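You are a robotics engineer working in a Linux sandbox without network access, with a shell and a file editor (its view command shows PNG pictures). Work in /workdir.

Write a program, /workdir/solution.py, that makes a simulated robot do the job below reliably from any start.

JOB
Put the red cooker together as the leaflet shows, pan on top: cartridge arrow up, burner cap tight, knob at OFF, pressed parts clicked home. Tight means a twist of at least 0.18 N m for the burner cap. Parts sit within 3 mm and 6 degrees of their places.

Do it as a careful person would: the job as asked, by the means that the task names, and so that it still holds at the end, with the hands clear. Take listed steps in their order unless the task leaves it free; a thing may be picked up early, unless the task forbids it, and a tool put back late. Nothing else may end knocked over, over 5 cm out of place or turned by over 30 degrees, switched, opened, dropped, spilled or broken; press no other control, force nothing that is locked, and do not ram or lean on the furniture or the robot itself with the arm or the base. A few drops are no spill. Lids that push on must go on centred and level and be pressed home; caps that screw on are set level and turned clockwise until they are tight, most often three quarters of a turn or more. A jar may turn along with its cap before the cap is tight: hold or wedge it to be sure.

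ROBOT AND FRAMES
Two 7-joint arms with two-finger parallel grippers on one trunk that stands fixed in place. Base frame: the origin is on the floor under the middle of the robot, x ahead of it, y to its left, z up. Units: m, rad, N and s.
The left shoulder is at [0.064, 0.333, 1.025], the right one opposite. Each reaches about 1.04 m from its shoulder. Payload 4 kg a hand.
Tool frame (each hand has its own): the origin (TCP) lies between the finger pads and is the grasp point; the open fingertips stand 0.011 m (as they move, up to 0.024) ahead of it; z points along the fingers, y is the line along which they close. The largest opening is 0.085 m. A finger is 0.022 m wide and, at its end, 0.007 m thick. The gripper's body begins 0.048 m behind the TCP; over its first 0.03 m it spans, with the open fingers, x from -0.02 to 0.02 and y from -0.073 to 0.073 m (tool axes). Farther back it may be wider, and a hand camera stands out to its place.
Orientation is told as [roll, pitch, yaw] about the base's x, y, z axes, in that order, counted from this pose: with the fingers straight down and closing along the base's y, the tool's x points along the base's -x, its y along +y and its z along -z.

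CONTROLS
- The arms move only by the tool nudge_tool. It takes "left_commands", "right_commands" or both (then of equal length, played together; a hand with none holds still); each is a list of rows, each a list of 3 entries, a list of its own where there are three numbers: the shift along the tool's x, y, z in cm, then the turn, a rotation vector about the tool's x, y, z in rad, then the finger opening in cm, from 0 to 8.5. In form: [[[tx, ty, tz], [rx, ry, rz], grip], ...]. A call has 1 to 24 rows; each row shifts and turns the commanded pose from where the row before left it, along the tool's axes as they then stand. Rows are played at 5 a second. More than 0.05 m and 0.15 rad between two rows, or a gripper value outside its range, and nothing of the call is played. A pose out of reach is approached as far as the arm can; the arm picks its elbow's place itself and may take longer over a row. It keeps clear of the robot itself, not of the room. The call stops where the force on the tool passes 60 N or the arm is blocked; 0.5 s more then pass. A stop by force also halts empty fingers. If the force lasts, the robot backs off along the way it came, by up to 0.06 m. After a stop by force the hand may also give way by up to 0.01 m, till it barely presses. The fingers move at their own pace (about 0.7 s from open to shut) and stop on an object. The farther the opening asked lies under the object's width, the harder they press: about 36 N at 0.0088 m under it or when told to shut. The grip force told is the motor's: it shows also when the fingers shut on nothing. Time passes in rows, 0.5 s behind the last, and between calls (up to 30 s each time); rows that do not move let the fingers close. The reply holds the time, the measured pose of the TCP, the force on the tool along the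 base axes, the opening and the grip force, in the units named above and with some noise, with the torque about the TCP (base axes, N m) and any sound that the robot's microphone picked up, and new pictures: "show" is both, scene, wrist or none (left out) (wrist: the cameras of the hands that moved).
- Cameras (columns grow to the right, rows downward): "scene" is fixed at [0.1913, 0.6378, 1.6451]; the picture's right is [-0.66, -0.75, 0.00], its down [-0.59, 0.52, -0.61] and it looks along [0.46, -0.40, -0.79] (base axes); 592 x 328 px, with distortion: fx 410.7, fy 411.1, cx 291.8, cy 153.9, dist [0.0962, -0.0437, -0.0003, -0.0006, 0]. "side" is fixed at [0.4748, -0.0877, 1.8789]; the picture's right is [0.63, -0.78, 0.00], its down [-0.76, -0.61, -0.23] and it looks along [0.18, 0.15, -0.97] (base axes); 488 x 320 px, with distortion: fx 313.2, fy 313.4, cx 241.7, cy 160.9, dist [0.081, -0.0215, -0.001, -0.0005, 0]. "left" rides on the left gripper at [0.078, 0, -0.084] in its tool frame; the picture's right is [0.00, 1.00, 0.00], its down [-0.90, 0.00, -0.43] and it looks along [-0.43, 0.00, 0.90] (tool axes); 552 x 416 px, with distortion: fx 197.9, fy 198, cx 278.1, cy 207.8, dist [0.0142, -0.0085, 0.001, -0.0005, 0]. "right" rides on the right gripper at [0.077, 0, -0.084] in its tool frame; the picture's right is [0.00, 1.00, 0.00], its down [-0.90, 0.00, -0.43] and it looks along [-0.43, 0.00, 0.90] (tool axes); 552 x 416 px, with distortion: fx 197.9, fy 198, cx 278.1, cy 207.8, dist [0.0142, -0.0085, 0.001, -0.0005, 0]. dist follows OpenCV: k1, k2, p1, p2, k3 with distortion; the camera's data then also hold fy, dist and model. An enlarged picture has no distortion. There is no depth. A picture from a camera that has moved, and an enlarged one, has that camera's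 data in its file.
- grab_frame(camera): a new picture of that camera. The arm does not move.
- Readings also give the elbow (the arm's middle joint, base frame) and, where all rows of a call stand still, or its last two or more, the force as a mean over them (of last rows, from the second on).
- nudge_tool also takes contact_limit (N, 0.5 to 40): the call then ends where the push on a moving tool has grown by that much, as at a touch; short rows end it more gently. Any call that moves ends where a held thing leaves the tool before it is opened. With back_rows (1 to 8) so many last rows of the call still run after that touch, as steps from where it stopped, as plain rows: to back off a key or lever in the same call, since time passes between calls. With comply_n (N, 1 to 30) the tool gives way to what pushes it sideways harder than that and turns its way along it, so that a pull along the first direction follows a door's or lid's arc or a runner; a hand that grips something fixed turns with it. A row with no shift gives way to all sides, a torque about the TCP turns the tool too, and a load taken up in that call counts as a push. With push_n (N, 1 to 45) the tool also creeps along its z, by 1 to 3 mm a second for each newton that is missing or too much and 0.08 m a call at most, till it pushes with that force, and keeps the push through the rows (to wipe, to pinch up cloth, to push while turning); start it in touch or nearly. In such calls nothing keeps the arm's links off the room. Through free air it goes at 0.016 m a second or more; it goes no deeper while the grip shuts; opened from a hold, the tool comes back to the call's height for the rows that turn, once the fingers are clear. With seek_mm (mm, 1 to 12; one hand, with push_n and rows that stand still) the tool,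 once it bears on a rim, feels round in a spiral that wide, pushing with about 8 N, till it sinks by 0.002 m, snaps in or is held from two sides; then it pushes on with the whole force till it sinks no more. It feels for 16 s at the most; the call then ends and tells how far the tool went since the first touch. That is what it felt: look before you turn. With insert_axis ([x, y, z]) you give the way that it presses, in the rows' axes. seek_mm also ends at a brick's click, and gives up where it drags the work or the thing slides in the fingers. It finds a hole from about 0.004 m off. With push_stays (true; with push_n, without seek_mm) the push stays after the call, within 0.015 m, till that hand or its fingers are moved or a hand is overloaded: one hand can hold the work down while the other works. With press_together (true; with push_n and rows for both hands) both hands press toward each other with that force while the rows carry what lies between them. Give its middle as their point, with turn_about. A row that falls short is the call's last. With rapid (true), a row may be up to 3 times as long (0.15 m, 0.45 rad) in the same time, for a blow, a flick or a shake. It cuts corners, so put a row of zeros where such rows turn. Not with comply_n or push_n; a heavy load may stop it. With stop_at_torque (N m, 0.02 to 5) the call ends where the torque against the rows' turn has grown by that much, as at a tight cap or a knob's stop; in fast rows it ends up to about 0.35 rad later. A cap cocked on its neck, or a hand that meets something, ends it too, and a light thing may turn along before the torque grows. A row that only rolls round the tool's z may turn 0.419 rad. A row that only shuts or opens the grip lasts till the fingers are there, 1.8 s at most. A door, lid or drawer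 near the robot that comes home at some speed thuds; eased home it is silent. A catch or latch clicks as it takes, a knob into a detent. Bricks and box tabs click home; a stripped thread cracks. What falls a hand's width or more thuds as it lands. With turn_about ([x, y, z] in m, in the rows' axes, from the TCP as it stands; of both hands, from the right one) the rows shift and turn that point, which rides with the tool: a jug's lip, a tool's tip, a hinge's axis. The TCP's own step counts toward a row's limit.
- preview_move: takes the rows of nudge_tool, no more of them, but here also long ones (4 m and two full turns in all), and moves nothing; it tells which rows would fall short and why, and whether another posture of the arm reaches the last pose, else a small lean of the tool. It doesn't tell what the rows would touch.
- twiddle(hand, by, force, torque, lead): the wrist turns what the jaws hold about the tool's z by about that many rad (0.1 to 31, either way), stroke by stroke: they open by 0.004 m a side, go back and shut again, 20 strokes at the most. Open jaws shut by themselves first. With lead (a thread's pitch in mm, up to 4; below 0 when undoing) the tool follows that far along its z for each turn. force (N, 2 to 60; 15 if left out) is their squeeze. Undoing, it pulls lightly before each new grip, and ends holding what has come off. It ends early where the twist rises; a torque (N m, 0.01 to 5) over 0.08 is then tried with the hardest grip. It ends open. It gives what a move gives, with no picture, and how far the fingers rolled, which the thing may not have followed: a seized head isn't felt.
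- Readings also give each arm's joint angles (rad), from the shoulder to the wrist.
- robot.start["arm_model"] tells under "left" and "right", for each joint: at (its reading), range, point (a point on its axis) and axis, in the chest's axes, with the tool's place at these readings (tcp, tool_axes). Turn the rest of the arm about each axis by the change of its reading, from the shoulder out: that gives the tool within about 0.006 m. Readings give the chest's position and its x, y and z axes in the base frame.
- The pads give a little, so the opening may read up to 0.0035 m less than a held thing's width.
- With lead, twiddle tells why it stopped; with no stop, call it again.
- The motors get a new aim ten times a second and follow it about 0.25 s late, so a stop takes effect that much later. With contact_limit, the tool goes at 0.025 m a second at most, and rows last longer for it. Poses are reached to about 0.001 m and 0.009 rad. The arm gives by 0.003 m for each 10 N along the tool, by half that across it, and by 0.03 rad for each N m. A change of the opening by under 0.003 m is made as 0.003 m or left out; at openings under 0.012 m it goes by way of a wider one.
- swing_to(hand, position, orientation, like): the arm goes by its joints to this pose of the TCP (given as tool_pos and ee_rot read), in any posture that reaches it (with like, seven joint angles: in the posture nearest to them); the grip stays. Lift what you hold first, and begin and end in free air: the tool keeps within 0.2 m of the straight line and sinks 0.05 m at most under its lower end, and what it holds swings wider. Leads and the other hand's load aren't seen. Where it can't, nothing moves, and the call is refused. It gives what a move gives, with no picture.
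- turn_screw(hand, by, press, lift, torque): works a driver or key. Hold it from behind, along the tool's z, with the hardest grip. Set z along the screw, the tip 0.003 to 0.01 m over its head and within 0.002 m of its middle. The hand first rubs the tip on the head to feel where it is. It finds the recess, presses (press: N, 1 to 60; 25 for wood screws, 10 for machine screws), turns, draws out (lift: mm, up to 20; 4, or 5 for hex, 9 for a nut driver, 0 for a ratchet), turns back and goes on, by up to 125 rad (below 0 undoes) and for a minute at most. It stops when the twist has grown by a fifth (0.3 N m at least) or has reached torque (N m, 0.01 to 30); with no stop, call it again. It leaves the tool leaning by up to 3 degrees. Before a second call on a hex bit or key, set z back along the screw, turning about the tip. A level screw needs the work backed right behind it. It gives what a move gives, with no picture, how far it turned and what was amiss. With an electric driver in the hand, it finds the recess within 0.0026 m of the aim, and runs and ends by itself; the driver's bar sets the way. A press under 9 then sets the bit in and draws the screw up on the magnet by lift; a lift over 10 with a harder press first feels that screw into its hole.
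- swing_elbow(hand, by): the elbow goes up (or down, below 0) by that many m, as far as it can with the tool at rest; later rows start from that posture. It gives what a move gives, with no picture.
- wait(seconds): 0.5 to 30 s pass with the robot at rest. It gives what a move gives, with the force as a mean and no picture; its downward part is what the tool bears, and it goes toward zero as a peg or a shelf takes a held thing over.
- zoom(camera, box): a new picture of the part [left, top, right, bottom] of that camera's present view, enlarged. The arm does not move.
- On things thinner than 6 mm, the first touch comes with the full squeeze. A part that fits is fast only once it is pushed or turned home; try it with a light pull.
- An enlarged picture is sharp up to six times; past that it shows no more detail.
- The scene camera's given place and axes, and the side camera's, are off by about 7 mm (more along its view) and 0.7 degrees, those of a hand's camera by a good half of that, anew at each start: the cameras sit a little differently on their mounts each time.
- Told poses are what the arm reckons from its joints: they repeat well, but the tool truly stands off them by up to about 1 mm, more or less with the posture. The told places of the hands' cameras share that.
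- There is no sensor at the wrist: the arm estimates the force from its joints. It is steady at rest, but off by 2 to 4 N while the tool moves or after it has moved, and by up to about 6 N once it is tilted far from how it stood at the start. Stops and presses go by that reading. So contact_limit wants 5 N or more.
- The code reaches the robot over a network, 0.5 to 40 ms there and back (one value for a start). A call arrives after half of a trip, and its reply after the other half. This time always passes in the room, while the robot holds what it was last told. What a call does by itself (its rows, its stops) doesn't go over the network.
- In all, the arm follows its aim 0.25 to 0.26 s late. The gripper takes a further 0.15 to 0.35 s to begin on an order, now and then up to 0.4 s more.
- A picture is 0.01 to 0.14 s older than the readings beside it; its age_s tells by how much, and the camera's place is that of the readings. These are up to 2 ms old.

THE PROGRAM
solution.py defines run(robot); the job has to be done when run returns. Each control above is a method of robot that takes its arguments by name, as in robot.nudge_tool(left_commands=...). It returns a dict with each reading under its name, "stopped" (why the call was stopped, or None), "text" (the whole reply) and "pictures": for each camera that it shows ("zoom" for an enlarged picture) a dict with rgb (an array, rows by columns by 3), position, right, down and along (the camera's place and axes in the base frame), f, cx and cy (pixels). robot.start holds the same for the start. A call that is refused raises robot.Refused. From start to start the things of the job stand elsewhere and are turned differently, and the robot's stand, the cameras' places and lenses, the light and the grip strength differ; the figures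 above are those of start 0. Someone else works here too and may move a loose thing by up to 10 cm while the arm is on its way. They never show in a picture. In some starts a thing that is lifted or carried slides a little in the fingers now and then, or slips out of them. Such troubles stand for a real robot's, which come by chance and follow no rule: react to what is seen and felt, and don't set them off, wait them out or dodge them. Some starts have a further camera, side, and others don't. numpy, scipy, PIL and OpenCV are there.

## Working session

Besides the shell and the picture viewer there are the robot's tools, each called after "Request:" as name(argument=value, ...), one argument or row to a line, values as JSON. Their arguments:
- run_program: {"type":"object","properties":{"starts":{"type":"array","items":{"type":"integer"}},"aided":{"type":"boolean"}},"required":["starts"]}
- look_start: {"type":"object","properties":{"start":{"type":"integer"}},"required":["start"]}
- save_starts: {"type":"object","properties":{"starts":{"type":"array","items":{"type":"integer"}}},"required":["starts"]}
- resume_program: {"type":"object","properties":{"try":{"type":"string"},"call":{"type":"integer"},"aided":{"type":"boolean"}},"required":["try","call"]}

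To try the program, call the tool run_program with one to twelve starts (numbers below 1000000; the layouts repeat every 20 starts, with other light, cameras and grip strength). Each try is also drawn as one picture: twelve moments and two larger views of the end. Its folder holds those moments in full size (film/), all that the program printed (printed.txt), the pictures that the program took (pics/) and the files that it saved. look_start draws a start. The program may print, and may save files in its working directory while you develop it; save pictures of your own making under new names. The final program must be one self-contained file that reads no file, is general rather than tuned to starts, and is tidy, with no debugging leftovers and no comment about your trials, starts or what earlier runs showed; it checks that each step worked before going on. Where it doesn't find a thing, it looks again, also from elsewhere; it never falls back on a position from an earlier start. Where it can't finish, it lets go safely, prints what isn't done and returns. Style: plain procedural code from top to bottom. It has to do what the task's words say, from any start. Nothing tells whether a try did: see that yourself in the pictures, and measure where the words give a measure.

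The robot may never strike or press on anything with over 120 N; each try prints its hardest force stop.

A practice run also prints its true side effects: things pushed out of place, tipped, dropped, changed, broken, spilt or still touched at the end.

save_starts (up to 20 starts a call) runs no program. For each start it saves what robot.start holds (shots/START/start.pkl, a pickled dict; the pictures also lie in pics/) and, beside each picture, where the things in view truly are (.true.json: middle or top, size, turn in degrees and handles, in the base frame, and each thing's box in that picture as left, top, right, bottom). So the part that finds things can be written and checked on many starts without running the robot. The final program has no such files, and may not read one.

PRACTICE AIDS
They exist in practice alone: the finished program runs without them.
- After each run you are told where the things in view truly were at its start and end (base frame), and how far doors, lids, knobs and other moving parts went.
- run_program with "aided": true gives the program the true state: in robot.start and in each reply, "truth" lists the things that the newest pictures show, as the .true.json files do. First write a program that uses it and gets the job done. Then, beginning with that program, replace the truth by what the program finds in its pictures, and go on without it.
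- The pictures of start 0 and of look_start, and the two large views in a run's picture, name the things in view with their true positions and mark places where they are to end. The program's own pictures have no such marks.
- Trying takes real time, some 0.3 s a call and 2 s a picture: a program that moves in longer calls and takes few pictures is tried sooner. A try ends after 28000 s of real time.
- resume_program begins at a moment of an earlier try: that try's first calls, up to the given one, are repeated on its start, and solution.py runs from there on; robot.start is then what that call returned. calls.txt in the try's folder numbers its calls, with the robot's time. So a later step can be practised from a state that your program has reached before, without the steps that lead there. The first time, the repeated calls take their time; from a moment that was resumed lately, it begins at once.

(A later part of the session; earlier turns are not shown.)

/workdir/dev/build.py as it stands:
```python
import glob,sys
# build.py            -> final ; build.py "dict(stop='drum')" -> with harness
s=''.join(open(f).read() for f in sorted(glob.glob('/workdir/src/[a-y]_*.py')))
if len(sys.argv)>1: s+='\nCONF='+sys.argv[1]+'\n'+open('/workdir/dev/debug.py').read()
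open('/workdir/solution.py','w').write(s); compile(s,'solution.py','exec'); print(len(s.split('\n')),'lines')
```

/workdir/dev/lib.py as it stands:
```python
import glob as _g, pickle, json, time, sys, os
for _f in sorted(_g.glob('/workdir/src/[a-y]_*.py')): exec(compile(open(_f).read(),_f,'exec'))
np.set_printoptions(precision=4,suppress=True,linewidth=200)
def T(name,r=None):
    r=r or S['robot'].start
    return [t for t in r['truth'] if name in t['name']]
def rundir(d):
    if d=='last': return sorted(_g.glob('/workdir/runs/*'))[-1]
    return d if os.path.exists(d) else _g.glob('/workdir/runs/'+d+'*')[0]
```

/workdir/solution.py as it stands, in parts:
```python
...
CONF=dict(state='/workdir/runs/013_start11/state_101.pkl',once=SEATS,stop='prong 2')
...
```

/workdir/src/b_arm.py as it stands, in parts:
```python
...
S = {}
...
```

```bash
cd /workdir && cat src/g_cal.py src/h_find.py src/i_travel.py src/j_plan.py
```

```text
# ---------------------------------------------------------------- where the hand cameras really sit

def pad_views(hand):
    return [look(hand, carry(tool_pose(hand), ball((0, side * 46 * MM, -8 * MM), 0.03))) for side in (1, -1)]


def mount_from_pads(hand, pads):
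    """Shift the camera's mount so that the finger pads show where they are."""
    shape, tool = hand_in(pads[0])
    shifts = grid(*[np.arange(-12, 13, 1.5) * MM] * 3)
    scores = sum(scan(view, shape, [tool], shifts, 1.2 * MM)[0] for view in pads)
    fits = [fit(shape, shifted(tool, shifts[k]), pads, (3, 3, 3, 0.5, 0.5, 0.5), reaches=(3, 1.5, 1.5))
            for k in np.argsort(-scores)[:10]]
    seen, _ = max(fits, key=lambda found: found[1])
    S["mount"][hand] = inverse(seen) @ tool @ S["mount"][hand]


def tune_mount(hand, pads, views, case):
    """Fit the camera's mount and the case's pose together, on the pads and on several views of the case."""
    leeway = np.r_[[3 * MM] * 3, [0.7 * DEG] * 3, [5 * MM] * 3, [0.05 * DEG] * 2, DEG,
                   np.tile([0.4 * MM] * 3 + [0.1 * DEG] * 3, len(views))]
    state = np.zeros(len(leeway))
    for reach in (6, 4, 3, 2, 1.5):
        measures, slopes = [], []
        for k, view in enumerate(views + pads):
            tool, own = view["tool"], slice(12 + 6 * k, 18 + 6 * k)
            if k < len(views):
                measure = measure_edges(view, MODELS["case"], nudged(case, state[own], tool[:3, 3], np.eye(3)), (), reach * MM)
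            else:
                measure = measure_edges(view, *hand_in(view), (), 1.5 * MM)
            if measure:
                slope = np.zeros((len(measure["ways"]), len(leeway)))
                slope[:, :6] = -leverage(measure, tool[:3, 3], tool[:3, :3])
                if k < len(views):
                    slope[:, 6:12] = leverage(measure, case[:3, 3], np.eye(3))
                    slope[:, own] = leverage(measure, tool[:3, 3], np.eye(3))
                measures.append(measure)
                slopes.append(slope)
        change = solve_edges(measures, slopes, leeway, state, reach * MM)
        state += change
        S["mount"][hand] = frame(change[:3], turn(change[3:6])) @ S["mount"][hand]
        case = nudged(case, change[6:12], case[:3, 3], np.eye(3))
    return case


def note_cast(hand, views):
    """The camera's colour cast, from the wood of the board."""
    red, blue = np.concatenate([np.reshape(tints(view["rgb"]), (2, -1)) for view in views], axis=1)
    wood = np.hypot(red - 0.22, blue + 0.32) < 0.17
    if wood.mean() > 0.03:
        S["cast"][hand] = (np.median(red[wood]) - 0.22, np.median(blue[wood]) + 0.32)
    for view in views:
        view.pop("colours", None)


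# ---------------------------------------------------------------- finding things

def yaws(count, span=360):
    return [turn(EZ * k * span * DEG / count) for k in range(count)]


def leaning(degrees, turns):
    return [turn(heading(k * np.pi / 4) * degrees * DEG) @ axes for k in range(8) for axes in turns]


def lying(count, rolls=1):
    return [yaw @ turn(EY * -np.pi / 2) @ roll for yaw in yaws(count) for roll in yaws(rolls)]


UPRIGHT, UPSIDE_DOWN = [np.eye(3)], [turn(EX * np.pi)]
# For each kind: its main colour, the step of the search (mm), and the ways it may rest.
SEARCH = {"case": (RED, 8, yaws(60)), "plate": (DARK, 7, yaws(15, 90)), "hood": (RED, 6, yaws(36)),
          "cartridge": (ORANGE, 6, lying(30, 6) + yaws(4)), "pan": (DARK, 7, yaws(36) + leaning(35, yaws(24))),
          "prong": (LIGHT, 3, yaws(36) + [yaw @ turn(EX * side * np.pi / 2) for yaw in yaws(36) for side in (-1, 1)]),
          "drum": (LIGHT, 3, UPRIGHT + leaning(22, UPRIGHT) + lying(18)[:9]),
          "cap": (GOLD, 3, UPRIGHT + leaning(22, UPRIGHT)),
          "knob": (DARK, 3, yaws(18) + leaning(30, yaws(12)) + lying(18, 8)),
          "lever": (BLUE, 2.5, lying(18) + UPRIGHT + UPSIDE_DOWN + leaning(60, UPRIGHT) + leaning(120, UPRIGHT)),
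          "pin": (LIGHT, 2.5, lying(24) + UPRIGHT)}
PRONGS = [f"prong {k + 1}" for k in range(4)]


def kind_of(thing):
    return thing.split()[0]


def shape_of(thing):
    return MODELS[kind_of(thing)]


def middle_of(thing):
    return carry(S["where"][thing], shape_of(thing)["middle"])


def others_than(*things):
    return [(shape_of(name), pose) for name, pose in S["where"].items() if name not in (*things, "board")]


def ground(points, margin=0):
    """Height of the board or the table under each point."""
    board = S["where"]["board"]
    beside = (abs(carry(inverse(board), points)[..., :2]) - margin > [0.165, 0.46]).any(-1)
    return board[2, 3] - BOARD_THICKNESS * MM * beside


def support(points, thing):
    """Height of the highest broad thing under each point."""
    height = ground(points)
    for name in {"case", "plate", "hood"} & set(S["where"]) - {thing}:
        surface = carry(S["where"][name], cloud(shape_of(name)))
        _, near = cKDTree(surface[:, :2]).query(points[:, :2], 16, distance_upper_bound=3 * MM)
        height = np.maximum(height, np.r_[surface[:, 2], 0][near].max(1))
    return height


def resting(shape, axes):
    """The pose with these axes that rests on the origin."""
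    return frame(-np.r_[(axes @ shape["middle"])[:2], (shape["corners"] @ axes[2]).min()], axes)


def guesses(thing, view, centre, half, on_top):
    """The likeliest rough poses of a thing within `half` of `centre`, with their scores."""
    shape, (colour, step, rests) = shape_of(thing), SEARCH[kind_of(thing)]
    places = centre + grid(*[np.arange(-reach, reach, step * MM) for reach in half], [0])
    places = places[in_sight(view, shape, places, ())]
    if len(places) == 0:
        return []
    places[:, 2] = support(places, thing)
    middles = places + EZ * min(abs(shape["corners"] - shape["middle"]).max(0).min(), 0.03)
    size = view["f"] * shape["radius"] / np.linalg.norm(middles.mean(0) - camera_pose(view)[:3, 3])
    share = cv2.blur(colours(view)[colour], (int(1.4 * size) | 1,) * 2)
    likely = look_up(share[None], 0, project(view, middles)) > (0.02 if kind_of(thing) == "prong" else 0.06)
    places = places[likely & (on_top | (places[:, 2] < ground(places) + MM))]
    for name in set(PRONGS) & set(S["where"]) - {thing} if kind_of(thing) == "prong" else ():
        places = places[np.linalg.norm((places - middle_of(name))[:, :2], axis=1) > 0.015]
    if len(places) == 0:
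        return []
    poses = [resting(shape, axes) for axes in rests]
    scores = scan(view, shape, poses, places, 0.7 * step * MM)
    return [(scores[k].max(), shifted(poses[k], places[scores[k].argmax()])) for k in np.argsort(-scores.max(1))[:12]]


def distinct(thing, scored, most):
    """The best poses that differ from each other."""
    kept, corners = [], shape_of(thing)["corners"]
    for item in sorted(scored, key=lambda item: -item[0]):
        apart = [np.linalg.norm(carry(item[1], corners) - carry(other[1], corners), axis=1).mean() for other in kept]
        if min(apart, default=1) > 0.3 * shape_of(thing)["radius"]:
            kept.append(item)
    return kept[:most]


def spot_in(thing, views, centre, half, on_top=False):
    """The best pose that any one of the views shows, with its likeness."""
    scored = [(score, pose, view) for view in views for score, pose in guesses(thing, view, centre, half, on_top)]
    step = SEARCH[kind_of(thing)][1]
    fits = [fit(shape_of(thing), pose, [view], (step, step, 3, 10, 10, 10), others_than(thing), (1.5 * step, step, 2.5, 1.5))
            for _, pose, view in distinct(thing, scored, 5)]
    return max(fits, key=lambda found: found[1], default=(None, 0))


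def other_ways(thing, pose):
    """Poses that look much like this one."""
    middle = shape_of(thing)["middle"]
    turns = {"pin": [EX], "lever": [EX], "knob": [EZ], "hood": [EZ], "prong": [EZ]}.get(kind_of(thing), [])
    return [pose @ frame(middle, turn(axis * np.pi)) @ frame(-middle) for axis in turns]


def best_pose(thing, views, centre, half, known=()):
    """The pose that agrees best with all of the views, and its likeness."""
    shape, others, step = shape_of(thing), others_than(thing), SEARCH[kind_of(thing)][1]
    scored = [guess for view in views for guess in guesses(thing, view, centre, (half, half), True)]
    slack, reaches = (6, 6, 6, 15, 15, 15), (2 * step, 1.5 * step, step, 2, 1.5)
    fits = [fit(shape, pose, views, slack, others, reaches) for pose in [*known, *(item[1] for item in distinct(thing, scored, 6))]]
    pose, _ = max(fits, key=lambda found: found[1], default=(None, 0))
    if pose is None:
        return None, 0
    fits = [fit(shape, way, views, slack, others, (4, 2.5, 1.5)) for way in [pose, *other_ways(thing, pose)]]
    return max(fits, key=lambda found: found[1])


def board_pose(views, case):
    """The board, which the case stands on."""
    shape, shifts = MODELS["board"], grid(*[np.arange(-0.14, 0.14, 0.007)] * 2, [0])
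    poses = [frame(case[:3, 3], turn(EZ * angle)) for angle in np.arange(-8, 9, 2) * DEG]
    scores = sum(scan(view, shape, poses, shifts, 6 * MM) for view in views)
    turned_by, moved_by = np.unravel_index(scores.argmax(), scores.shape)
    return fit(shape, shifted(poses[turned_by], shifts[moved_by]), views, (8, 8, 0.01, 0.01, 0.01, 2), others_than(), (12, 6, 3))


# ---------------------------------------------------------------- keeping clear

def obstacles(*but):
    return cKDTree(np.vstack([-EZ] + [carry(pose, cloud(shape)) for shape, pose in others_than(*but)]), balanced_tree=False)


def gap(shape, pose, things, most, over_ground):
    """How far a shape stays from the things, up to `most`; zero if it is not that far over the ground."""
    points = carry(pose, cloud(shape))
    if (points[:, 2] - ground(points, 1.5 * MM)).min() < over_ground:
        return 0
    return min(things.query(points, distance_upper_bound=most)[0].min(), most)


def hand_shape(width):
    return hand_model(round(width / MM), True)


def hand_gap(hand, pose, things, most):
    """The same for a hand as it now is, with what it holds."""
    parts = [(hand_shape(opening(hand)), pose)] + [(shape_of(thing), pose @ held) for thing, held in S["held"].items()]
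    return min(gap(shape, place, things, most, 0.4 * most) for shape, place in parts)


def parking_pose(hand):
    return frame((0.45, 0.55 if hand == "left" else -0.5, 1.08), tool_axes(np.zeros(3), 0))


def routes(hand, start, goal):
    """Ways from pose to pose, the lowest first."""
    yield [goal]
    low, high = sorted((start[2, 3], goal[2, 3]))
    for level in sorted({low + 0.03, high, high + 0.025, high + 0.05, high + 0.08, high + 0.12, high + 0.18}):
        ends = [within_reach(hand, shifted(pose, EZ * max(level - pose[2, 3], 0))) for pose in (start, goal)]
        yield [*ends, goal]
        twists = [lean_and_twist(hand, pose)[1] for pose in ends]
        yield [ends[0], *(within_reach(hand, frame(pose[:3, 3], tool_axes(np.zeros(3), twist))) for pose, twist in zip(ends, twists)), ends[1], goal]


def travel(hand, goal):
    """Take a hand to a pose in free air, by a way that is within reach and clear of all that is known."""
    if S["hand"] != hand:
        travel(S["hand"], parking_pose(S["hand"]))
        S["hand"] = hand
    things, start, wanted = obstacles(), tool_pose(hand), 0.018 if S["held"] else 0.03
    needed = min(hand_gap(hand, pose, things, wanted) for pose in (start, goal))
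    best = (-np.inf, None)
    for ends in routes(hand, start, goal):
        poses = [pose for a, b in zip([start, *ends], ends) for pose in path_between(hand, a, b, 0.03)]
        away = [min(np.linalg.norm(pose[:3, 3] - end[:3, 3]) for end in (start, goal)) for pose in poses]
        spare = 0.02 * min(reach_margin(hand, np.array(poses)).min() + 0.05, 0)
        for pose, distance in zip(poses, away):
            spare = min(spare, hand_gap(hand, pose, things, wanted) - min(wanted, 0.8 * needed + 0.2 * distance))
            if spare < best[0]:
                break
        best = max(best, (spare, poses), key=lambda item: item[0])
        if spare > -1e-6:
            break
    return follow(hand, best[1])


# ---------------------------------------------------------------- looking closely

def viewpoints(hand, thing, pose, radius):
    """Tool poses from which the hand's camera sees the thing, with their lines of sight and merits."""
    shape, others = shape_of(thing), others_than(thing)
    middle, points = carry(pose, shape["middle"]), carry(pose, cloud(shape)[::len(cloud(shape)) // 40 + 1])
    here, found = tool_pose(hand), []
    for slant, azimuth in grid(np.array([10, 25, 40]) * DEG, np.arange(12) * np.pi / 6):
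        poses = np.array([looking_pose(hand, middle, 0.175 + 0.75 * radius, slant, azimuth, azimuth + k * np.pi / 4) for k in range(8)])
        twists = np.array([lean_and_twist(hand, tool)[1] for tool in poses]) - lean_and_twist(hand, here)[1]
        margins = reach_margin(hand, poses)
        merits = np.where(margins > 0.1, 0.3 * margins - poses[:, 2, 2] - 0.08 * abs(twists), -np.inf)
        if np.isfinite(merits.max()):
            view = {"hand": hand, "tool": poses[merits.argmax()], "opening": opening(hand)}
            eye = camera_pose(view)[:3, 3]
            covered = np.any([hidden(points, eye, *other) for other in [*others, hand_in(view)]], axis=0)
            found.append((merits.max() - 2 * covered.mean(), view["tool"], unit(middle - eye)))
    return found


def close_views(hand, thing, pose, radius, count=2):
    """Pictures of a thing from well apart."""
    choices, things, views, sights = viewpoints(hand, thing, pose, radius), obstacles(), [], []
    while choices and len(views) < count:
        apart = [min([angle_between(choice[2], sight) for sight in sights] + [50 * DEG]) for choice in choices]
        _, tool, sight = choices.pop(int(np.argmax([choice[0] + 1.5 * angle for choice, angle in zip(choices, apart)])))
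        if hand_gap(hand, tool, things, 0.02) >= 0.02 and travel(hand, tool):
            views.append(look(hand, ball(carry(pose, shape_of(thing)["middle"]), radius)))
            sights.append(sight)
    return views


# ---------------------------------------------------------------- grips and seats

def grips(width, tips, tilts, turns=(0,), seats=True, cost=0, base=STILL):
    """Ways to hold a part: the middle of the finger tips at `tips` (mm), the tool tilted about the closing line."""
    found = []
    for tilt, side, yaw in itertools.product(tilts, (0, np.pi), turns):
        axes = turn(EY * tilt * DEG) @ FINGERS_DOWN @ turn(EZ * side)
        pose = spin(yaw * DEG) @ base @ frame(np.array(tips) * MM - axes[:, 2] * finger_tip(width * MM), axes)
        found.append({"pose": pose, "width": width * MM, "seats": seats, "cost": cost + (tilt / 30) ** 2 * (abs(tilt) <= 30)})
    return found


def side_grips(width, lowest, past, tilts, **more):
    """Grips on a round part that may be lying: the pads end `lowest` over its foot and `past` beyond its axis."""
    return [grip for tilt in tilts for grip in
            grips(width, (10 * abs(np.cos(tilt * DEG)) - past, 0, lowest + 10 * np.sin(tilt * DEG)), [tilt], **more)]


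def end_grips(length, pasts, **more):
    """Grips on both ends of a lying part."""
    base = frame(EZ * length * MM / 2, np.array([EY, EZ, EX]).T)
    return [grip for past in pasts for grip in grips(length, (0, 0, -past), [0], base=base, seats=False, cost=8 / past, **more)]


AROUND = np.arange(0, 360, 15)
GRIPS = {"pin": grips(12, (0, 0, 19), (0, 15)) + side_grips(12, 13, 5, (35, 45, 55), cost=1) + end_grips(40, (5, 2.5))
         + side_grips(12, 9, 5, (70, 90), seats=False) + [grip for lowest in (-8, 20) for grip in side_grips(12, lowest, 5, (70, 90), seats=False, cost=2)],
         "drum": grips(52, (0, 0, 8), (0, 10, 20)) + side_grips(52, 2, 13, (45, 60, 90, 135), seats=False),
         "cap": grips(55.6, (0, 0, 4), [0]) + side_grips(55.6, 2, 10, (10, 20, 45), seats=False),
         "plate": grips(11, (74, 0, 4), [0], [45]) + grips(11, (74, 0, 6), (-12, 12), [45], cost=2),
         "prong": grips(4, (10, 0, 25), range(-30, 31, 10)),
         "cartridge": grips(65, (-10, 0, 56), [90], AROUND) + grips(65, (-8, 0, 56), (60, 75, 105, 120), AROUND[::2], cost=0.5),
         "hood": grips(15.4, (0, 0, 49), [0]) + grips(15.4, (0, 0, 52), (-25, -12, 12, 25)),
         "lever": grips(18, (0, 0, 7), (0, 12, 24)) + side_grips(18, 2, 8, (35, 45, 55, 70, 90), seats=False)
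         + side_grips(18, 2, 8, [135], seats=False, cost=2) + end_grips(24, (8, 4)),
         "knob": grips(8, (0, 0, 15.5), [0]) + grips(8, (0, 0, 18), (-24, -12, 12, 24)) + end_grips(28, [10], turns=AROUND[::2])
         + side_grips(32, 1.5, 10, (10, 30), seats=False, turns=AROUND) + side_grips(32, 1.5, 14, (45, 60, 90, 135), seats=False, turns=AROUND),
         "pan": grips(3.2, (0, 57.4, 42), (-30, -15, 0, 15, 30), AROUND[4:-3] - 90)}
# Turns about its own axis that leave a part as it was.
ROUND = ("pin", "drum", "cap", "lever")
SAME = {**dict.fromkeys(ROUND, AROUND), "plate": (0, 90, 180, 270)}
# How far the tool may be turned off a grip for the pick, about its own x and z (degrees); the part falls into line.
SKEWS = {"pin": [(0, z) for z in (-30, -20, -10, 10, 20, 30)], "lever": [(0, z) for z in (-20, -10, 10, 20)],
         "prong": [(x, 0) for x in (-12, -9, -6, -3, 3, 6, 9, 12)]}
REGRIP_COST = 6


def seat(x, y, z, yaw=0):
    return frame((x * MM, y * MM, z * MM)) @ spin(yaw * DEG)


# Each part's place on the case, and how far over it (mm) the part comes free.
SEATS = {"pin": (seat(*SOCKET, 40.3), 9), "drum": (seat(*BURNER, 45.5), 38), "cap": (seat(*BURNER, 71.5), 11),
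         "plate": (seat(*BURNER, 48), 38),
         **{name: (seat(*BURNER, 51, 45 + 90 * k) @ seat(67, 0, 0), 9) for k, name in enumerate(PRONGS)},
         "cartridge": (seat(84.5, BAY_AXIS, 47.6) @ frame(axes=turn(EY * -np.pi / 2)), 46), "hood": (seat(17.5, BAY_AXIS, 38), 43),
         "lever": (seat(*LOCK_PEG, 61), 14), "knob": (seat(*KNOB_PEG, 61, 180), 14), "pan": (seat(*BURNER, 96, 110), 6)}


def seat_of(thing):
    return S["where"]["case"] @ SEATS[thing][0]


def alike(thing, pose):
    """The poses in which a part looks the same; a round part that leans is counted from its level diameter."""
    if kind_of(thing) in ROUND and abs(pose[2, 2]) < 0.995:
        pose = pose @ spin(bearing(pose[2, :2]))
    return np.array([pose @ spin(yaw * DEG) for yaw in SAME.get(kind_of(thing), (0,))])


# ---------------------------------------------------------------- planning a pick and place

def backed(pose, distance):
    """The tool pose drawn back, as nearly upward as the pads' faces allow."""
    return shifted(pose, distance * unit(EZ - pose[2, 1] * pose[:3, 1]))


def pose_costs(hand, poses, width, rise):
    """How awkward each tool pose is; endless where it is out of reach or in the ground."""
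    margin = np.minimum(reach_margin(hand, poses), reach_margin(hand, poses + frame(EZ * rise) - STILL) + 0.1)
    costs = np.where(margin > 0, 1.5 * (1 - margin) ** 2 + 2 * (1 + poses[:, 2, 2]) + (poses[:, 2, 1] / 0.25) ** 2, np.inf)
    able = poses[np.isfinite(costs)]
    points = hand_shape(width)["corners"] @ able[:, :3, :3].transpose(0, 2, 1) + able[:, None, :3, 3]
    costs[np.isfinite(costs)] += np.where((points[..., 2] > ground(points) + 0.3 * MM).all(1), 0, np.inf)
    return costs


def pick_poses(thing, poses, grip):
    """Tool poses that take the part at any of its poses, the grips they end in, and how much they are skewed."""
    skews = np.array([(0, 0)] + SKEWS.get(kind_of(thing), [])) * DEG
    tips = frame(EZ * (finger_tip(grip["width"]) - 8 * MM))
    turns = np.array([tips @ frame(axes=turn((x, 0, z))) @ inverse(tips) for x, z in skews])
    return ((poses @ grip["pose"])[:, None] @ turns).reshape(-1, 4, 4), np.tile(abs(skews).sum(1), len(poses))


def clearest(poses, costs, extra, width, things, limit):
    """The cheapest of the poses once crowding is counted in: cost, index and the opening to come and go with."""
    best = (limit, None, None)
    for k in np.argsort(costs)[:24]:
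        if costs[k] >= best[0]:
            break
        shut = gap(hand_shape(width), poses[k], things, 7 * MM, 0.3 * MM)
        for spare in (8 * MM, 5.5 * MM, 3.5 * MM) if shut > 1.5 * MM else ():
            wide, room = min(width + 2 * (spare + extra[k]), 0.085), min(shut, spare - MM)
            for distance in (0, 0.01, 0.025, 0.045):
                room = min(room, gap(hand_shape(wide), backed(poses[k], distance), things, 7 * MM, 0.3 * MM)) if room > 1.5 * MM else 0
            if room > 1.5 * MM:
                best = min(best, (costs[k] + 14 * MM / room - 2, k, wide), key=lambda item: item[0])
            if room >= spare - MM - 1e-9:
                break
    return best


def plan_move(thing, goals, later, choices, things, limit):
    """The easiest way to take a part to one of the goals by one of the (hand, grip) choices; `later` is what each goal leaves to do."""
    starts, options, best = alike(thing, S["where"][thing]), [], {"cost": limit}
    for hand, grip in choices:
        picks, skews = pick_poses(thing, starts, grip)
        pick_costs = pose_costs(hand, picks, grip["width"], 0.02) + 4 * skews + 0.3 * (hand != S["hand"])
        if np.isfinite(pick_costs.min()):
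            place_costs = pose_costs(hand, goals @ grip["pose"], grip["width"], 0.04) + grip["cost"] + later
            options.append((pick_costs.min() + place_costs.min(), hand, grip, picks, skews, pick_costs, place_costs))
    for bound, hand, grip, picks, skews, pick_costs, place_costs in sorted(options, key=lambda option: option[0])[:60]:
        if bound >= best["cost"]:
            break
        extra = 12 * MM * np.tan(skews) + grip["width"] / 2 * (1 / np.cos(skews) - 1)
        extra = 6 * MM * np.sin(skews) if abs(grip["pose"][2, 1]) > 0.9 else extra
        pick_cost, i, wide = clearest(picks, pick_costs, extra, grip["width"], things, best["cost"] - place_costs.min())
        if i is not None:
            cost, j, release = clearest(goals @ grip["pose"], place_costs + pick_cost, np.zeros(len(goals)), grip["width"], things, best["cost"])
            if j is not None:
                best = {"cost": cost, "hand": hand, "grip": grip, "pick": picks[i], "wide": wide, "goal": goals[j], "release": release,
                        "start": starts[i * len(starts) // len(picks)]}
    return best


def free_spots(thing, things):
    """Some open places on the board, well apart."""
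    board, radius = S["where"]["board"], min(shape_of(thing)["radius"], 0.055)
    spots = grid(np.arange(-0.14, 0.1, 0.015), np.arange(-0.44, 0.45, 0.015), [0])
    inland = np.min(np.array([0.165, 0.46]) - abs(spots[:, :2]), axis=1)
    spots = carry(board, spots)
    room = cKDTree(things.data[::5, :2]).query(spots[:, :2])[0] - radius
    merit = np.minimum(room, 0.05) + 0.5 * np.minimum(inland, 0.06) - 0.1 * np.linalg.norm(spots - middle_of(thing), axis=1)
    chosen = []
    for k in np.argsort(-merit):
        if room[k] > 0.012 and inland[k] > radius + 0.01 and all(np.linalg.norm(spots[k] - other) > 0.045 for other in chosen):
            chosen.append(spots[k])
    return chosen[:16]


def rests_for(thing, things):
    """Poses in which a part may be put down to be taken anew."""
    kind, shape = kind_of(thing), shape_of(thing)
    turns = {"prong": [], "cartridge": lying(12), "pin": yaws(12) + lying(12), "lever": yaws(12) + lying(12),
             "drum": yaws(12) + lying(12), "knob": yaws(12) + lying(8, 2)}.get(kind, yaws(12))
    rests = [shifted(resting(shape, axes), spot) for spot in free_spots(thing, things) for axes in turns]
    points = cloud(shape)[::len(cloud(shape)) // 600 + 1]
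    return np.array([pose for pose in rests if things.query(carry(pose, points), distance_upper_bound=0.01)[0].min() > 0.01])


def work_left(thing, rests, goals, later, choices, things, limit):
    """For each rest, about what it costs to take the part on from there to one of the goals."""
    left = np.full(len(rests), np.inf)
    for hand, grip in choices:
        costs = pose_costs(hand, goals @ grip["pose"], grip["width"], 0.04) + grip["cost"] + later + REGRIP_COST
        cost = clearest(goals @ grip["pose"], costs, np.zeros(len(goals)), grip["width"], things, limit)[0]
        if cost < limit:
            costs = cost + pose_costs(hand, rests @ grip["pose"], grip["width"], 0.02)
            better = np.flatnonzero(costs < np.minimum(left, limit))
            points = carry(grip["pose"], cloud(hand_shape(grip["width"]))[::50])
            points = points @ rests[better, :3, :3].transpose(0, 2, 1) + rests[better, None, :3, 3]
            roomy = better[(things.query(points, distance_upper_bound=0.02)[0] > 0.02).all(1)]
            left[roomy] = costs[roomy]
    if kind_of(thing) in ROUND:
        group = np.unique(np.round(rests[:, :3, 2:].reshape(-1, 6), 3) + 0, axis=0, return_inverse=True)[1].ravel()
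        left = np.array([left[group == k].min() for k in group])
    return left


def plan(thing):
    """The next move for a part: to its seat, or to a rest where it can be taken better. None if there is no way."""
    things, every = obstacles(thing), list(itertools.product(HANDS, GRIPS[kind_of(thing)]))
    goals, choices = alike(thing, seat_of(thing)), [(hand, grip) for hand, grip in every if grip["seats"]]
    best, later = {**plan_move(thing, goals, 0, choices, things, 60), "seats": True}, 0
    rests = rests_for(thing, things) if best["cost"] > REGRIP_COST + 2 else ()
    for moves in (1, 2):
        if len(rests) == 0 or len(goals) == 0 or best["cost"] < REGRIP_COST * moves + 2:
            break
        later = work_left(thing, rests, goals, later, choices, things, best["cost"] - 1)
        goals, later, choices = rests[np.isfinite(later)], later[np.isfinite(later)], every
        found = plan_move(thing, goals, later, choices, things, best["cost"]) if len(goals) else best
        best = {**found, "seats": False} if found["cost"] < best["cost"] else best
    return best if "hand" in best else None
```

```bash
cd /workdir && cat >> dev/debug.py <<'EOF'
_begin=begin
def begin(robot):
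    if 'state' not in CONF: return _begin(robot)
    S.clear(); S.update(robot=robot,read=dict(robot.start),fast={})
EOF
python3 dev/build.py "dict(state='/workdir/runs/013_start11/state_101.pkl',once=SEATS,stop='prong 2')"; ls runs/013_start11/; cat dev/lg; cat dev/pics.py dev/rv.py; ls start0/pics
```

```text
1697 lines
calls.txt
dbg
film
film.png
log.txt
pics
printed.txt
replies.txt
solution.py
state_101.pkl
state_120.pkl
state_216.pkl
state_357.pkl
state_362.pkl
state_376.pkl
state_381.pkl
state_386.pkl
state_392.pkl
state_40.pkl
state_497.pkl
state_628.pkl
state_71.pkl
state_750.pkl
state_812.pkl
views
#!/bin/bash
# lg run_start [from] [to]
d=$(ls -d /workdir/runs/${1/_/_start}); awk -v a=${2:-0} -v b=${3:-99999} '$1+0>=a && $1+0<=b || $1+0==0' $d/log.txt | grep -v "contact_limit': 8} F.*| $" | sed "s/nudge_tool //; s/'contact_limit': /cl/; s/stopped in row/row/; s/  */ /g" | cut -c1-${W:-210}
import sys,glob,cv2,numpy as np
exec(open('/workdir/dev/viz.py').read())
# pics.py cols scale run:n,n,n ...   (debug pictures, split into single views)
ims=[]
for a in sys.argv[3:]:
    r,ns=a.split(':'); d=glob.glob('/workdir/runs/'+r.replace('_','_start'))[0]
    for n in ns.split(','):
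        part=None
        if n[-1] in 'abc': part='abc'.index(n[-1]); n=n[:-1]
        im=cv2.imread(glob.glob(f'{d}/dbg/{int(n):03d}_*')[0]); k=max(round(im.shape[1]/552),1); w=im.shape[1]//k
        ims+=[im[:,i*w:(i+1)*w] for i in range(k) if part in(None,i)]
sheet(ims,int(sys.argv[1]),k=float(sys.argv[2]))
exec(open('/workdir/dev/lib.py').read()); exec(open('/workdir/dev/viz.py').read())
import warnings; warnings.filterwarnings('ignore')
def rv(run,n):
    v=pickle.load(open(_g.glob(f"/workdir/runs/{run.replace('_','_start')}/views/{n:04d}.pkl")[0],'rb')); S.update(v.pop('S')); v['rgb']=cv2.imdecode(v['rgb'],1); return v
def rvs(run,lo,hi):
    ns=[int(f[-8:-4]) for f in sorted(_g.glob(f"/workdir/runs/{run.replace('_','_start')}/views/*.pkl"))]
    return [rv(run,n) for n in ns if lo<=n<=hi]
def state(run,n=None):
    fs=sorted(_g.glob(f"/workdir/runs/{run.replace('_','_start')}/state_*.pkl"),key=lambda f:int(f.split('_')[-1][:-4]))
    S.update(pickle.load(open(fs[-1] if n is None else [f for f in fs if f.endswith(f'_{n}.pkl')][0],'rb')))
def pose6(*a): return frame(np.array(a[:3])*MM,Rotation.from_euler('xyz',np.array(a[3:])*DEG).as_matrix())
def sideview(v,P,ur,vr,k,grid=5):
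    e=carry(inverse(P),camera_pose(v)[:3,3]); return ortho(v,P@spin(bearing(e)),ur,vr,k,grid,ax=(1,2),flip=(1,-1))
000_left.json
000_left.png
000_right.json
000_right.png
000_scene.json
000_scene.png
000_side.json
000_side.png
```

View /workdir/start0/pics/000_scene.png

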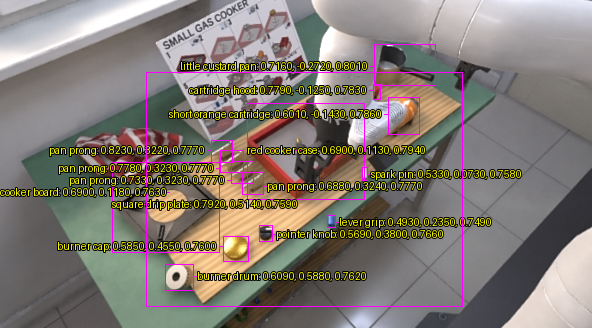

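Request:
resume_program(
  try="013_start11",
  call=101,
)

```text
start 11: the program ran to its end; ended at 439 s after 92 calls; force stops 0; side effects: none; picture: runs/016_start11/film.png
truly, at the start (base frame, m): red cooker case middle [0.682, 0.073, 0.794], turned -89.0 degrees; burner drum middle [0.578, 0.556, 0.76], turned 89.0 degrees; square drip plate middle [0.716, 0.48, 0.759], turned -92.0 degrees; pan prong middle [0.81, 0.285, 0.777], turned -89.0 degrees; pan prong middle [0.765, 0.285, 0.777], turned -89.0 degrees; pan prong middle [0.72, 0.284, 0.777], turned -89.0 degrees; pan prong middle [0.675, 0.284, 0.777], turned -89.0 degrees; short orange cartridge middle [0.599, -0.186, 0.786], turned -179.0 degrees; cartridge hood middle [0.783, -0.168, 0.783], turned 84.0 degrees; little custard pan middle [0.655, -0.391, 0.801], turned -90.0 degrees; spark pin middle [0.519, 0.102, 0.758], turned 147.0 degrees; burner cap middle [0.569, 0.412, 0.76], turned -89.0 degrees; pointer knob middle [0.53, 0.276, 0.766], turned -43.0 degrees; lever grip middle [0.494, 0.209, 0.749], turned 20.0 degrees
truly, at the end (base frame, m): red cooker case middle [0.682, 0.073, 0.794], turned -89.0 degrees; burner drum middle [0.682, 0.128, 0.811], turned 60.0 degrees; square drip plate middle [0.683, 0.127, 0.809], turned -89.0 degrees; pan prong middle [0.81, 0.285, 0.777], turned -89.0 degrees; pan prong middle [0.765, 0.285, 0.777], turned -89.0 degrees; pan prong middle [0.72, 0.284, 0.777], turned -89.0 degrees; pan prong middle [0.675, 0.284, 0.777], turned -89.0 degrees; short orange cartridge middle [0.6, -0.186, 0.786], turned -179.0 degrees; cartridge hood middle [0.783, -0.168, 0.783], turned 84.0 degrees; little custard pan middle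 [0.655, -0.391, 0.801], turned -90.0 degrees; spark pin middle [0.645, 0.127, 0.812], turned -123.0 degrees; burner cap middle [0.682, 0.128, 0.832], turned -95.0 degrees; pointer knob middle [0.53, 0.276, 0.766], turned -43.0 degrees; lever grip middle [0.494, 0.209, 0.749], turned 20.0 degrees; cooker board middle [0.682, 0.078, 0.763], turned -89.0 degrees; cooker leaflet middle [1.024, 0.07, 0.873], turned -102.0 degrees
['prong 1 FAILED']
```

```bash
cd /workdir && dev/lg 016_11
```

```text
 106 best cap 569.5 411.9 752.7 -0.8 0.8 13.0 |case -109.0 340.8 0.3 -0.8 0.8 12.3 0.67 0s pic 1
 106 PLAN cap ('left', 'seat', 'cost 0.8', 'tilt 0', 'w 56/72/72', 'lean 1') 1s
 114 took cap True w 56.0 t=213
 115 {cl14} F [ 0.7 0.3 -1.2] w 56.0 | 
 116 hold cap True w 56.0 shift [ 0.3 -0.1 0.2] turn [ 0. -0.6 0.1] 0.71 0.71 0.71 0.71 0.71 pic 2
 118 hold cap True w 56.0 shift [ 0.1 0. -0. ] turn [0. 0.1 0.1] 0.72 0.71 0.71 0.71 0.71 pic 3
 120 case True moved 0.1 -0.1 0.0 -0.0 -0.0 0.1 0.71 0.82 pic 4
 123 {cl6} F [1.5 0.2 0.7] w 56.0 | row 7 : TOUCH
 123 NOTE touch cap 4.2
 148 twiddle F [0.6 1.2 0.2] w 70.1 | fingers rolled: 0.192 strokes: 2 stopped: the twist at the wrist rose to the torque asked for
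 148 screwed True -0.2 55.2 97.5 179.8 -0.3 27.4
 156 best cap 681.5 127.2 825.6 -0.0 -0.7 -150.4 |case -0.5 54.9 73.2 -0.0 -0.7 -151.2 0.69 0s pic 5
 156 home? cap True [0.4 1.7 0.7]
 156 ===== cap True call 156 t=379 real 260
 162 best plate 716.5 480.4 752.5 -0.0 0.1 88.5 |case 39.5 407.6 0.1 -0.0 0.1 87.7 0.65 1s pic 6
 162 PLAN plate ('left', 'seat', 'cost 2.2', 'tilt 12', 'w 11/27/27', 'lean 12') 0s
 170 took plate True w 10.9 t=404
 171 {cl14} F [ 0.7 0.9 -1.8] w 10.9 | 
 172 hold plate True w 10.9 shift [-0.2 -0.1 0. ] turn [-0. 0.8 -0.1] 0.61 0.63 0.63 0.62 0.63 pic 7
 175 hold plate True w 10.9 shift [ 0.2 -0.2 -0.4] turn [-0. 0.7 -0. ] 0.62 0.62 0.39 0.62 0.62 pic 8
 177 case True moved 0.2 -0.6 -0.0 0.0 0.0 -0.2 0.62 0.36 pic 9
 181 {cl6} F [0.8 0.9 1.5] w 10.9 | row 16 : TOUCH
 181 NOTE touch plate 3.9
 188 best plate 683.5 127.4 802.9 -0.0 0.2 0.8 |case 1.1 55.6 50.5 -0.0 0.2 0.2 0.69 1s pic 10
 188 home? plate True [1.3 2.5 0.3]
 188 ===== plate True call 188 t=432 real 314
 193 best prong 1 676.6 283.7 752.5 0.2 -0.1 -89.4 |case -4.1 212.1 0.1 0.2 -0.1 -90.0 0.73 0.49 1s pic 11
 193 PLAN prong 1 None 0s
 193 ===== prong 1 False call 193 t=439 real 320
 193 END real 320
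```

View /workdir/runs/016_start11/film.png

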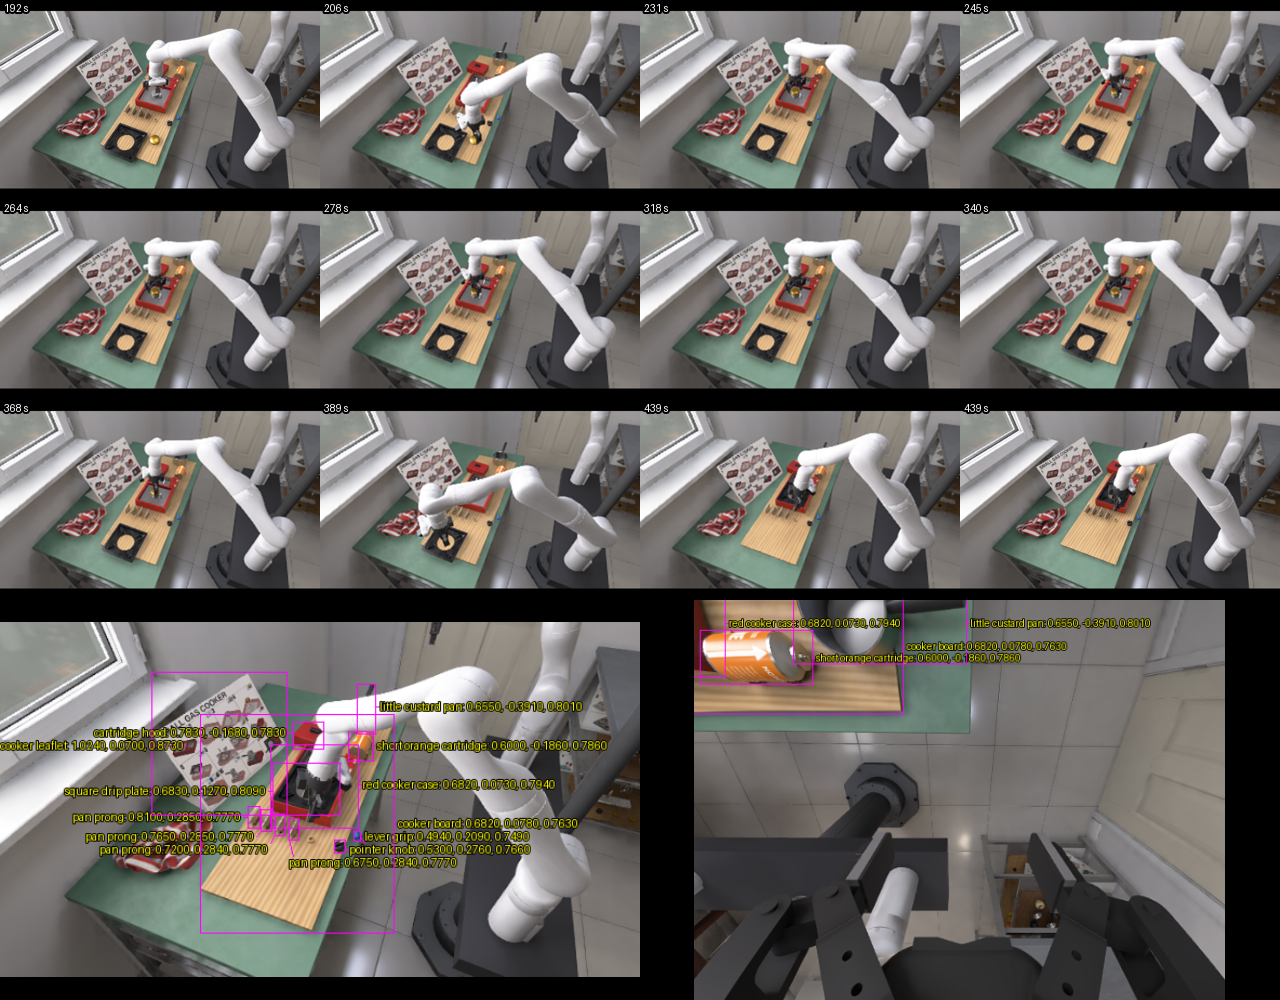

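```bash
cd /workdir && python3 dev/pics.py 2 1.2 016_11:10,11; cat dev/viz.py | head -60; ls runs/003_start0/pics | head -30
```

```text
def ortho(v,P,ur,vr,k,grid=10,ax=(1,0),flip=(-1,-1),level=0):
    """plane of frame P; picture x along axis ax[0], y along ax[1]; mm"""
    us=np.arange(ur[0],ur[1],1/k)[::flip[0]]; vs=np.arange(vr[0],vr[1],1/k)[::flip[1]]
    U,W=np.meshgrid(us,vs); X=np.full(U.shape+(3,),float(level)); X[...,ax[0]]=U; X[...,ax[1]]=W
    p=project(v,carry(P,X*MM)).astype(np.float32)
    im=cv2.remap(v['rgb'],p[...,0],p[...,1],cv2.INTER_CUBIC)[:,:,::-1].copy(); o=im.copy()
    for g in range(int(np.ceil(ur[0]/grid))*grid,int(ur[1]),grid):
        x=int(np.argmin(abs(us-g))); cv2.line(o,(x,0),(x,o.shape[0]),(255,255,0),1); cv2.putText(im,str(g),(x-8,10),0,0.33,(0,255,255),1); cv2.putText(o,str(g),(x-8,10),0,0.33,(0,255,255),1)
    for g in range(int(np.ceil(vr[0]/grid))*grid,int(vr[1]),grid):
        y=int(np.argmin(abs(vs-g))); cv2.line(o,(0,y),(o.shape[1],y),(255,255,0),1); cv2.putText(im,str(g),(0,y+3),0,0.33,(0,255,255),1); cv2.putText(o,str(g),(0,y+3),0,0.33,(0,255,255),1)
    return cv2.addWeighted(im,0.75,o,0.25,0)
def sheet(ims,cols,name='a',k=1):
    H=max(i.shape[0] for i in ims); W=max(i.shape[1] for i in ims); o=[]
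    for i in ims:
        c=np.zeros((H,W,3),np.uint8); c[:i.shape[0],:i.shape[1]]=i; o.append(c)
    while len(o)%cols: o.append(o[0]*0)
    im=np.vstack([np.hstack(o[i:i+cols]) for i in range(0,len(o),cols)])
    if k!=1: im=cv2.resize(im,None,fx=k,fy=k,interpolation=cv2.INTER_AREA if k<1 else cv2.INTER_CUBIC)
    cv2.imwrite(f'/workdir/v/{name}.jpg',im,[1,92])
def raw(v,t='',rot=False):
    im=v['rgb'][:,:,::-1]
    im=(im[::-1,::-1] if rot else im).copy(); cv2.putText(im,str(t),(3,14),0,0.5,(0,255,255),1); return im
def tri(obs,P=None):
    A=np.zeros((3,3));b=np.zeros(3);L=[]
    for v,p in obs:
        r=rays(v,np.array(p,float)); c=camera_pose(v)[:3,3]; Q=np.eye(3)-np.outer(r,r); A+=Q;b+=Q@c;L.append((Q,c))
    X=np.linalg.solve(A,b); e=max(np.linalg.norm(Q@(X-c)) for Q,c in L)
    if P is not None: X=carry(inverse(P),X)
    return np.round(X*1e3,1),round(e*1e3,1)
def picks(views,cols,pts,P,rot=True,k=1):
    for name,ps in pts.items():
        o=[]
        for x,y in ps:
            x,y=x/k,y/k; v=views[int(y//416)*cols+int(x//552)]; p=np.array([x%552,y%416])
            o.append((v,np.array([551,415])-p if rot else p))
        print(name,*tri(o,P))
def over(v,items,t='',others=(),k=1,crop=None):
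    im=v['rgb'][:,:,::-1].copy()
    if k!=1: im=cv2.resize(im,None,fx=k,fy=k,interpolation=cv2.INTER_CUBIC)
    allp=[]
    for sh,P in items:
        sh=MODELS[sh] if isinstance(sh,str) else sh
        pts,n=facing_edges(v,sh,P); px=project(v,pts[in_sight(v,sh,pts,others)]); allp.append(px)
        for p in (px+0.5)*k-0.5: cv2.circle(im,tuple(int(round(c*8)) for c in p),7,(0,255,0),-1,cv2.LINE_AA,3)
    if crop and len(np.vstack(allp)):
        a=np.vstack(allp)*k; c=(a.min(0)+a.max(0))/2; r=max((a.max(0)-a.min(0)).max()*0.62,30)
        im=cv2.warpAffine(im,np.array([[crop/2/r,0,crop/2-c[0]*crop/2/r],[0,crop/2/r,crop/2-c[1]*crop/2/r]]),(crop,crop),flags=cv2.INTER_AREA)
    cv2.putText(im,str(t),(3,14),0,0.45,(0,255,255),1); return im
def ps(P): return np.r_[P[:3,3]*1e3,Rotation.from_matrix(P[:3,:3]).as_euler('xyz')/DEG].round(1)
000_left.json
000_left.png
000_right.json
000_right.png
000_scene.json
000_scene.png
000_side.json
000_side.png
001_zoom.json
001_zoom.png
002_zoom.json
002_zoom.png
003_zoom.json
003_zoom.png
004_zoom.json
004_zoom.png
005_zoom.json
005_zoom.png
006_zoom.json
006_zoom.png
```

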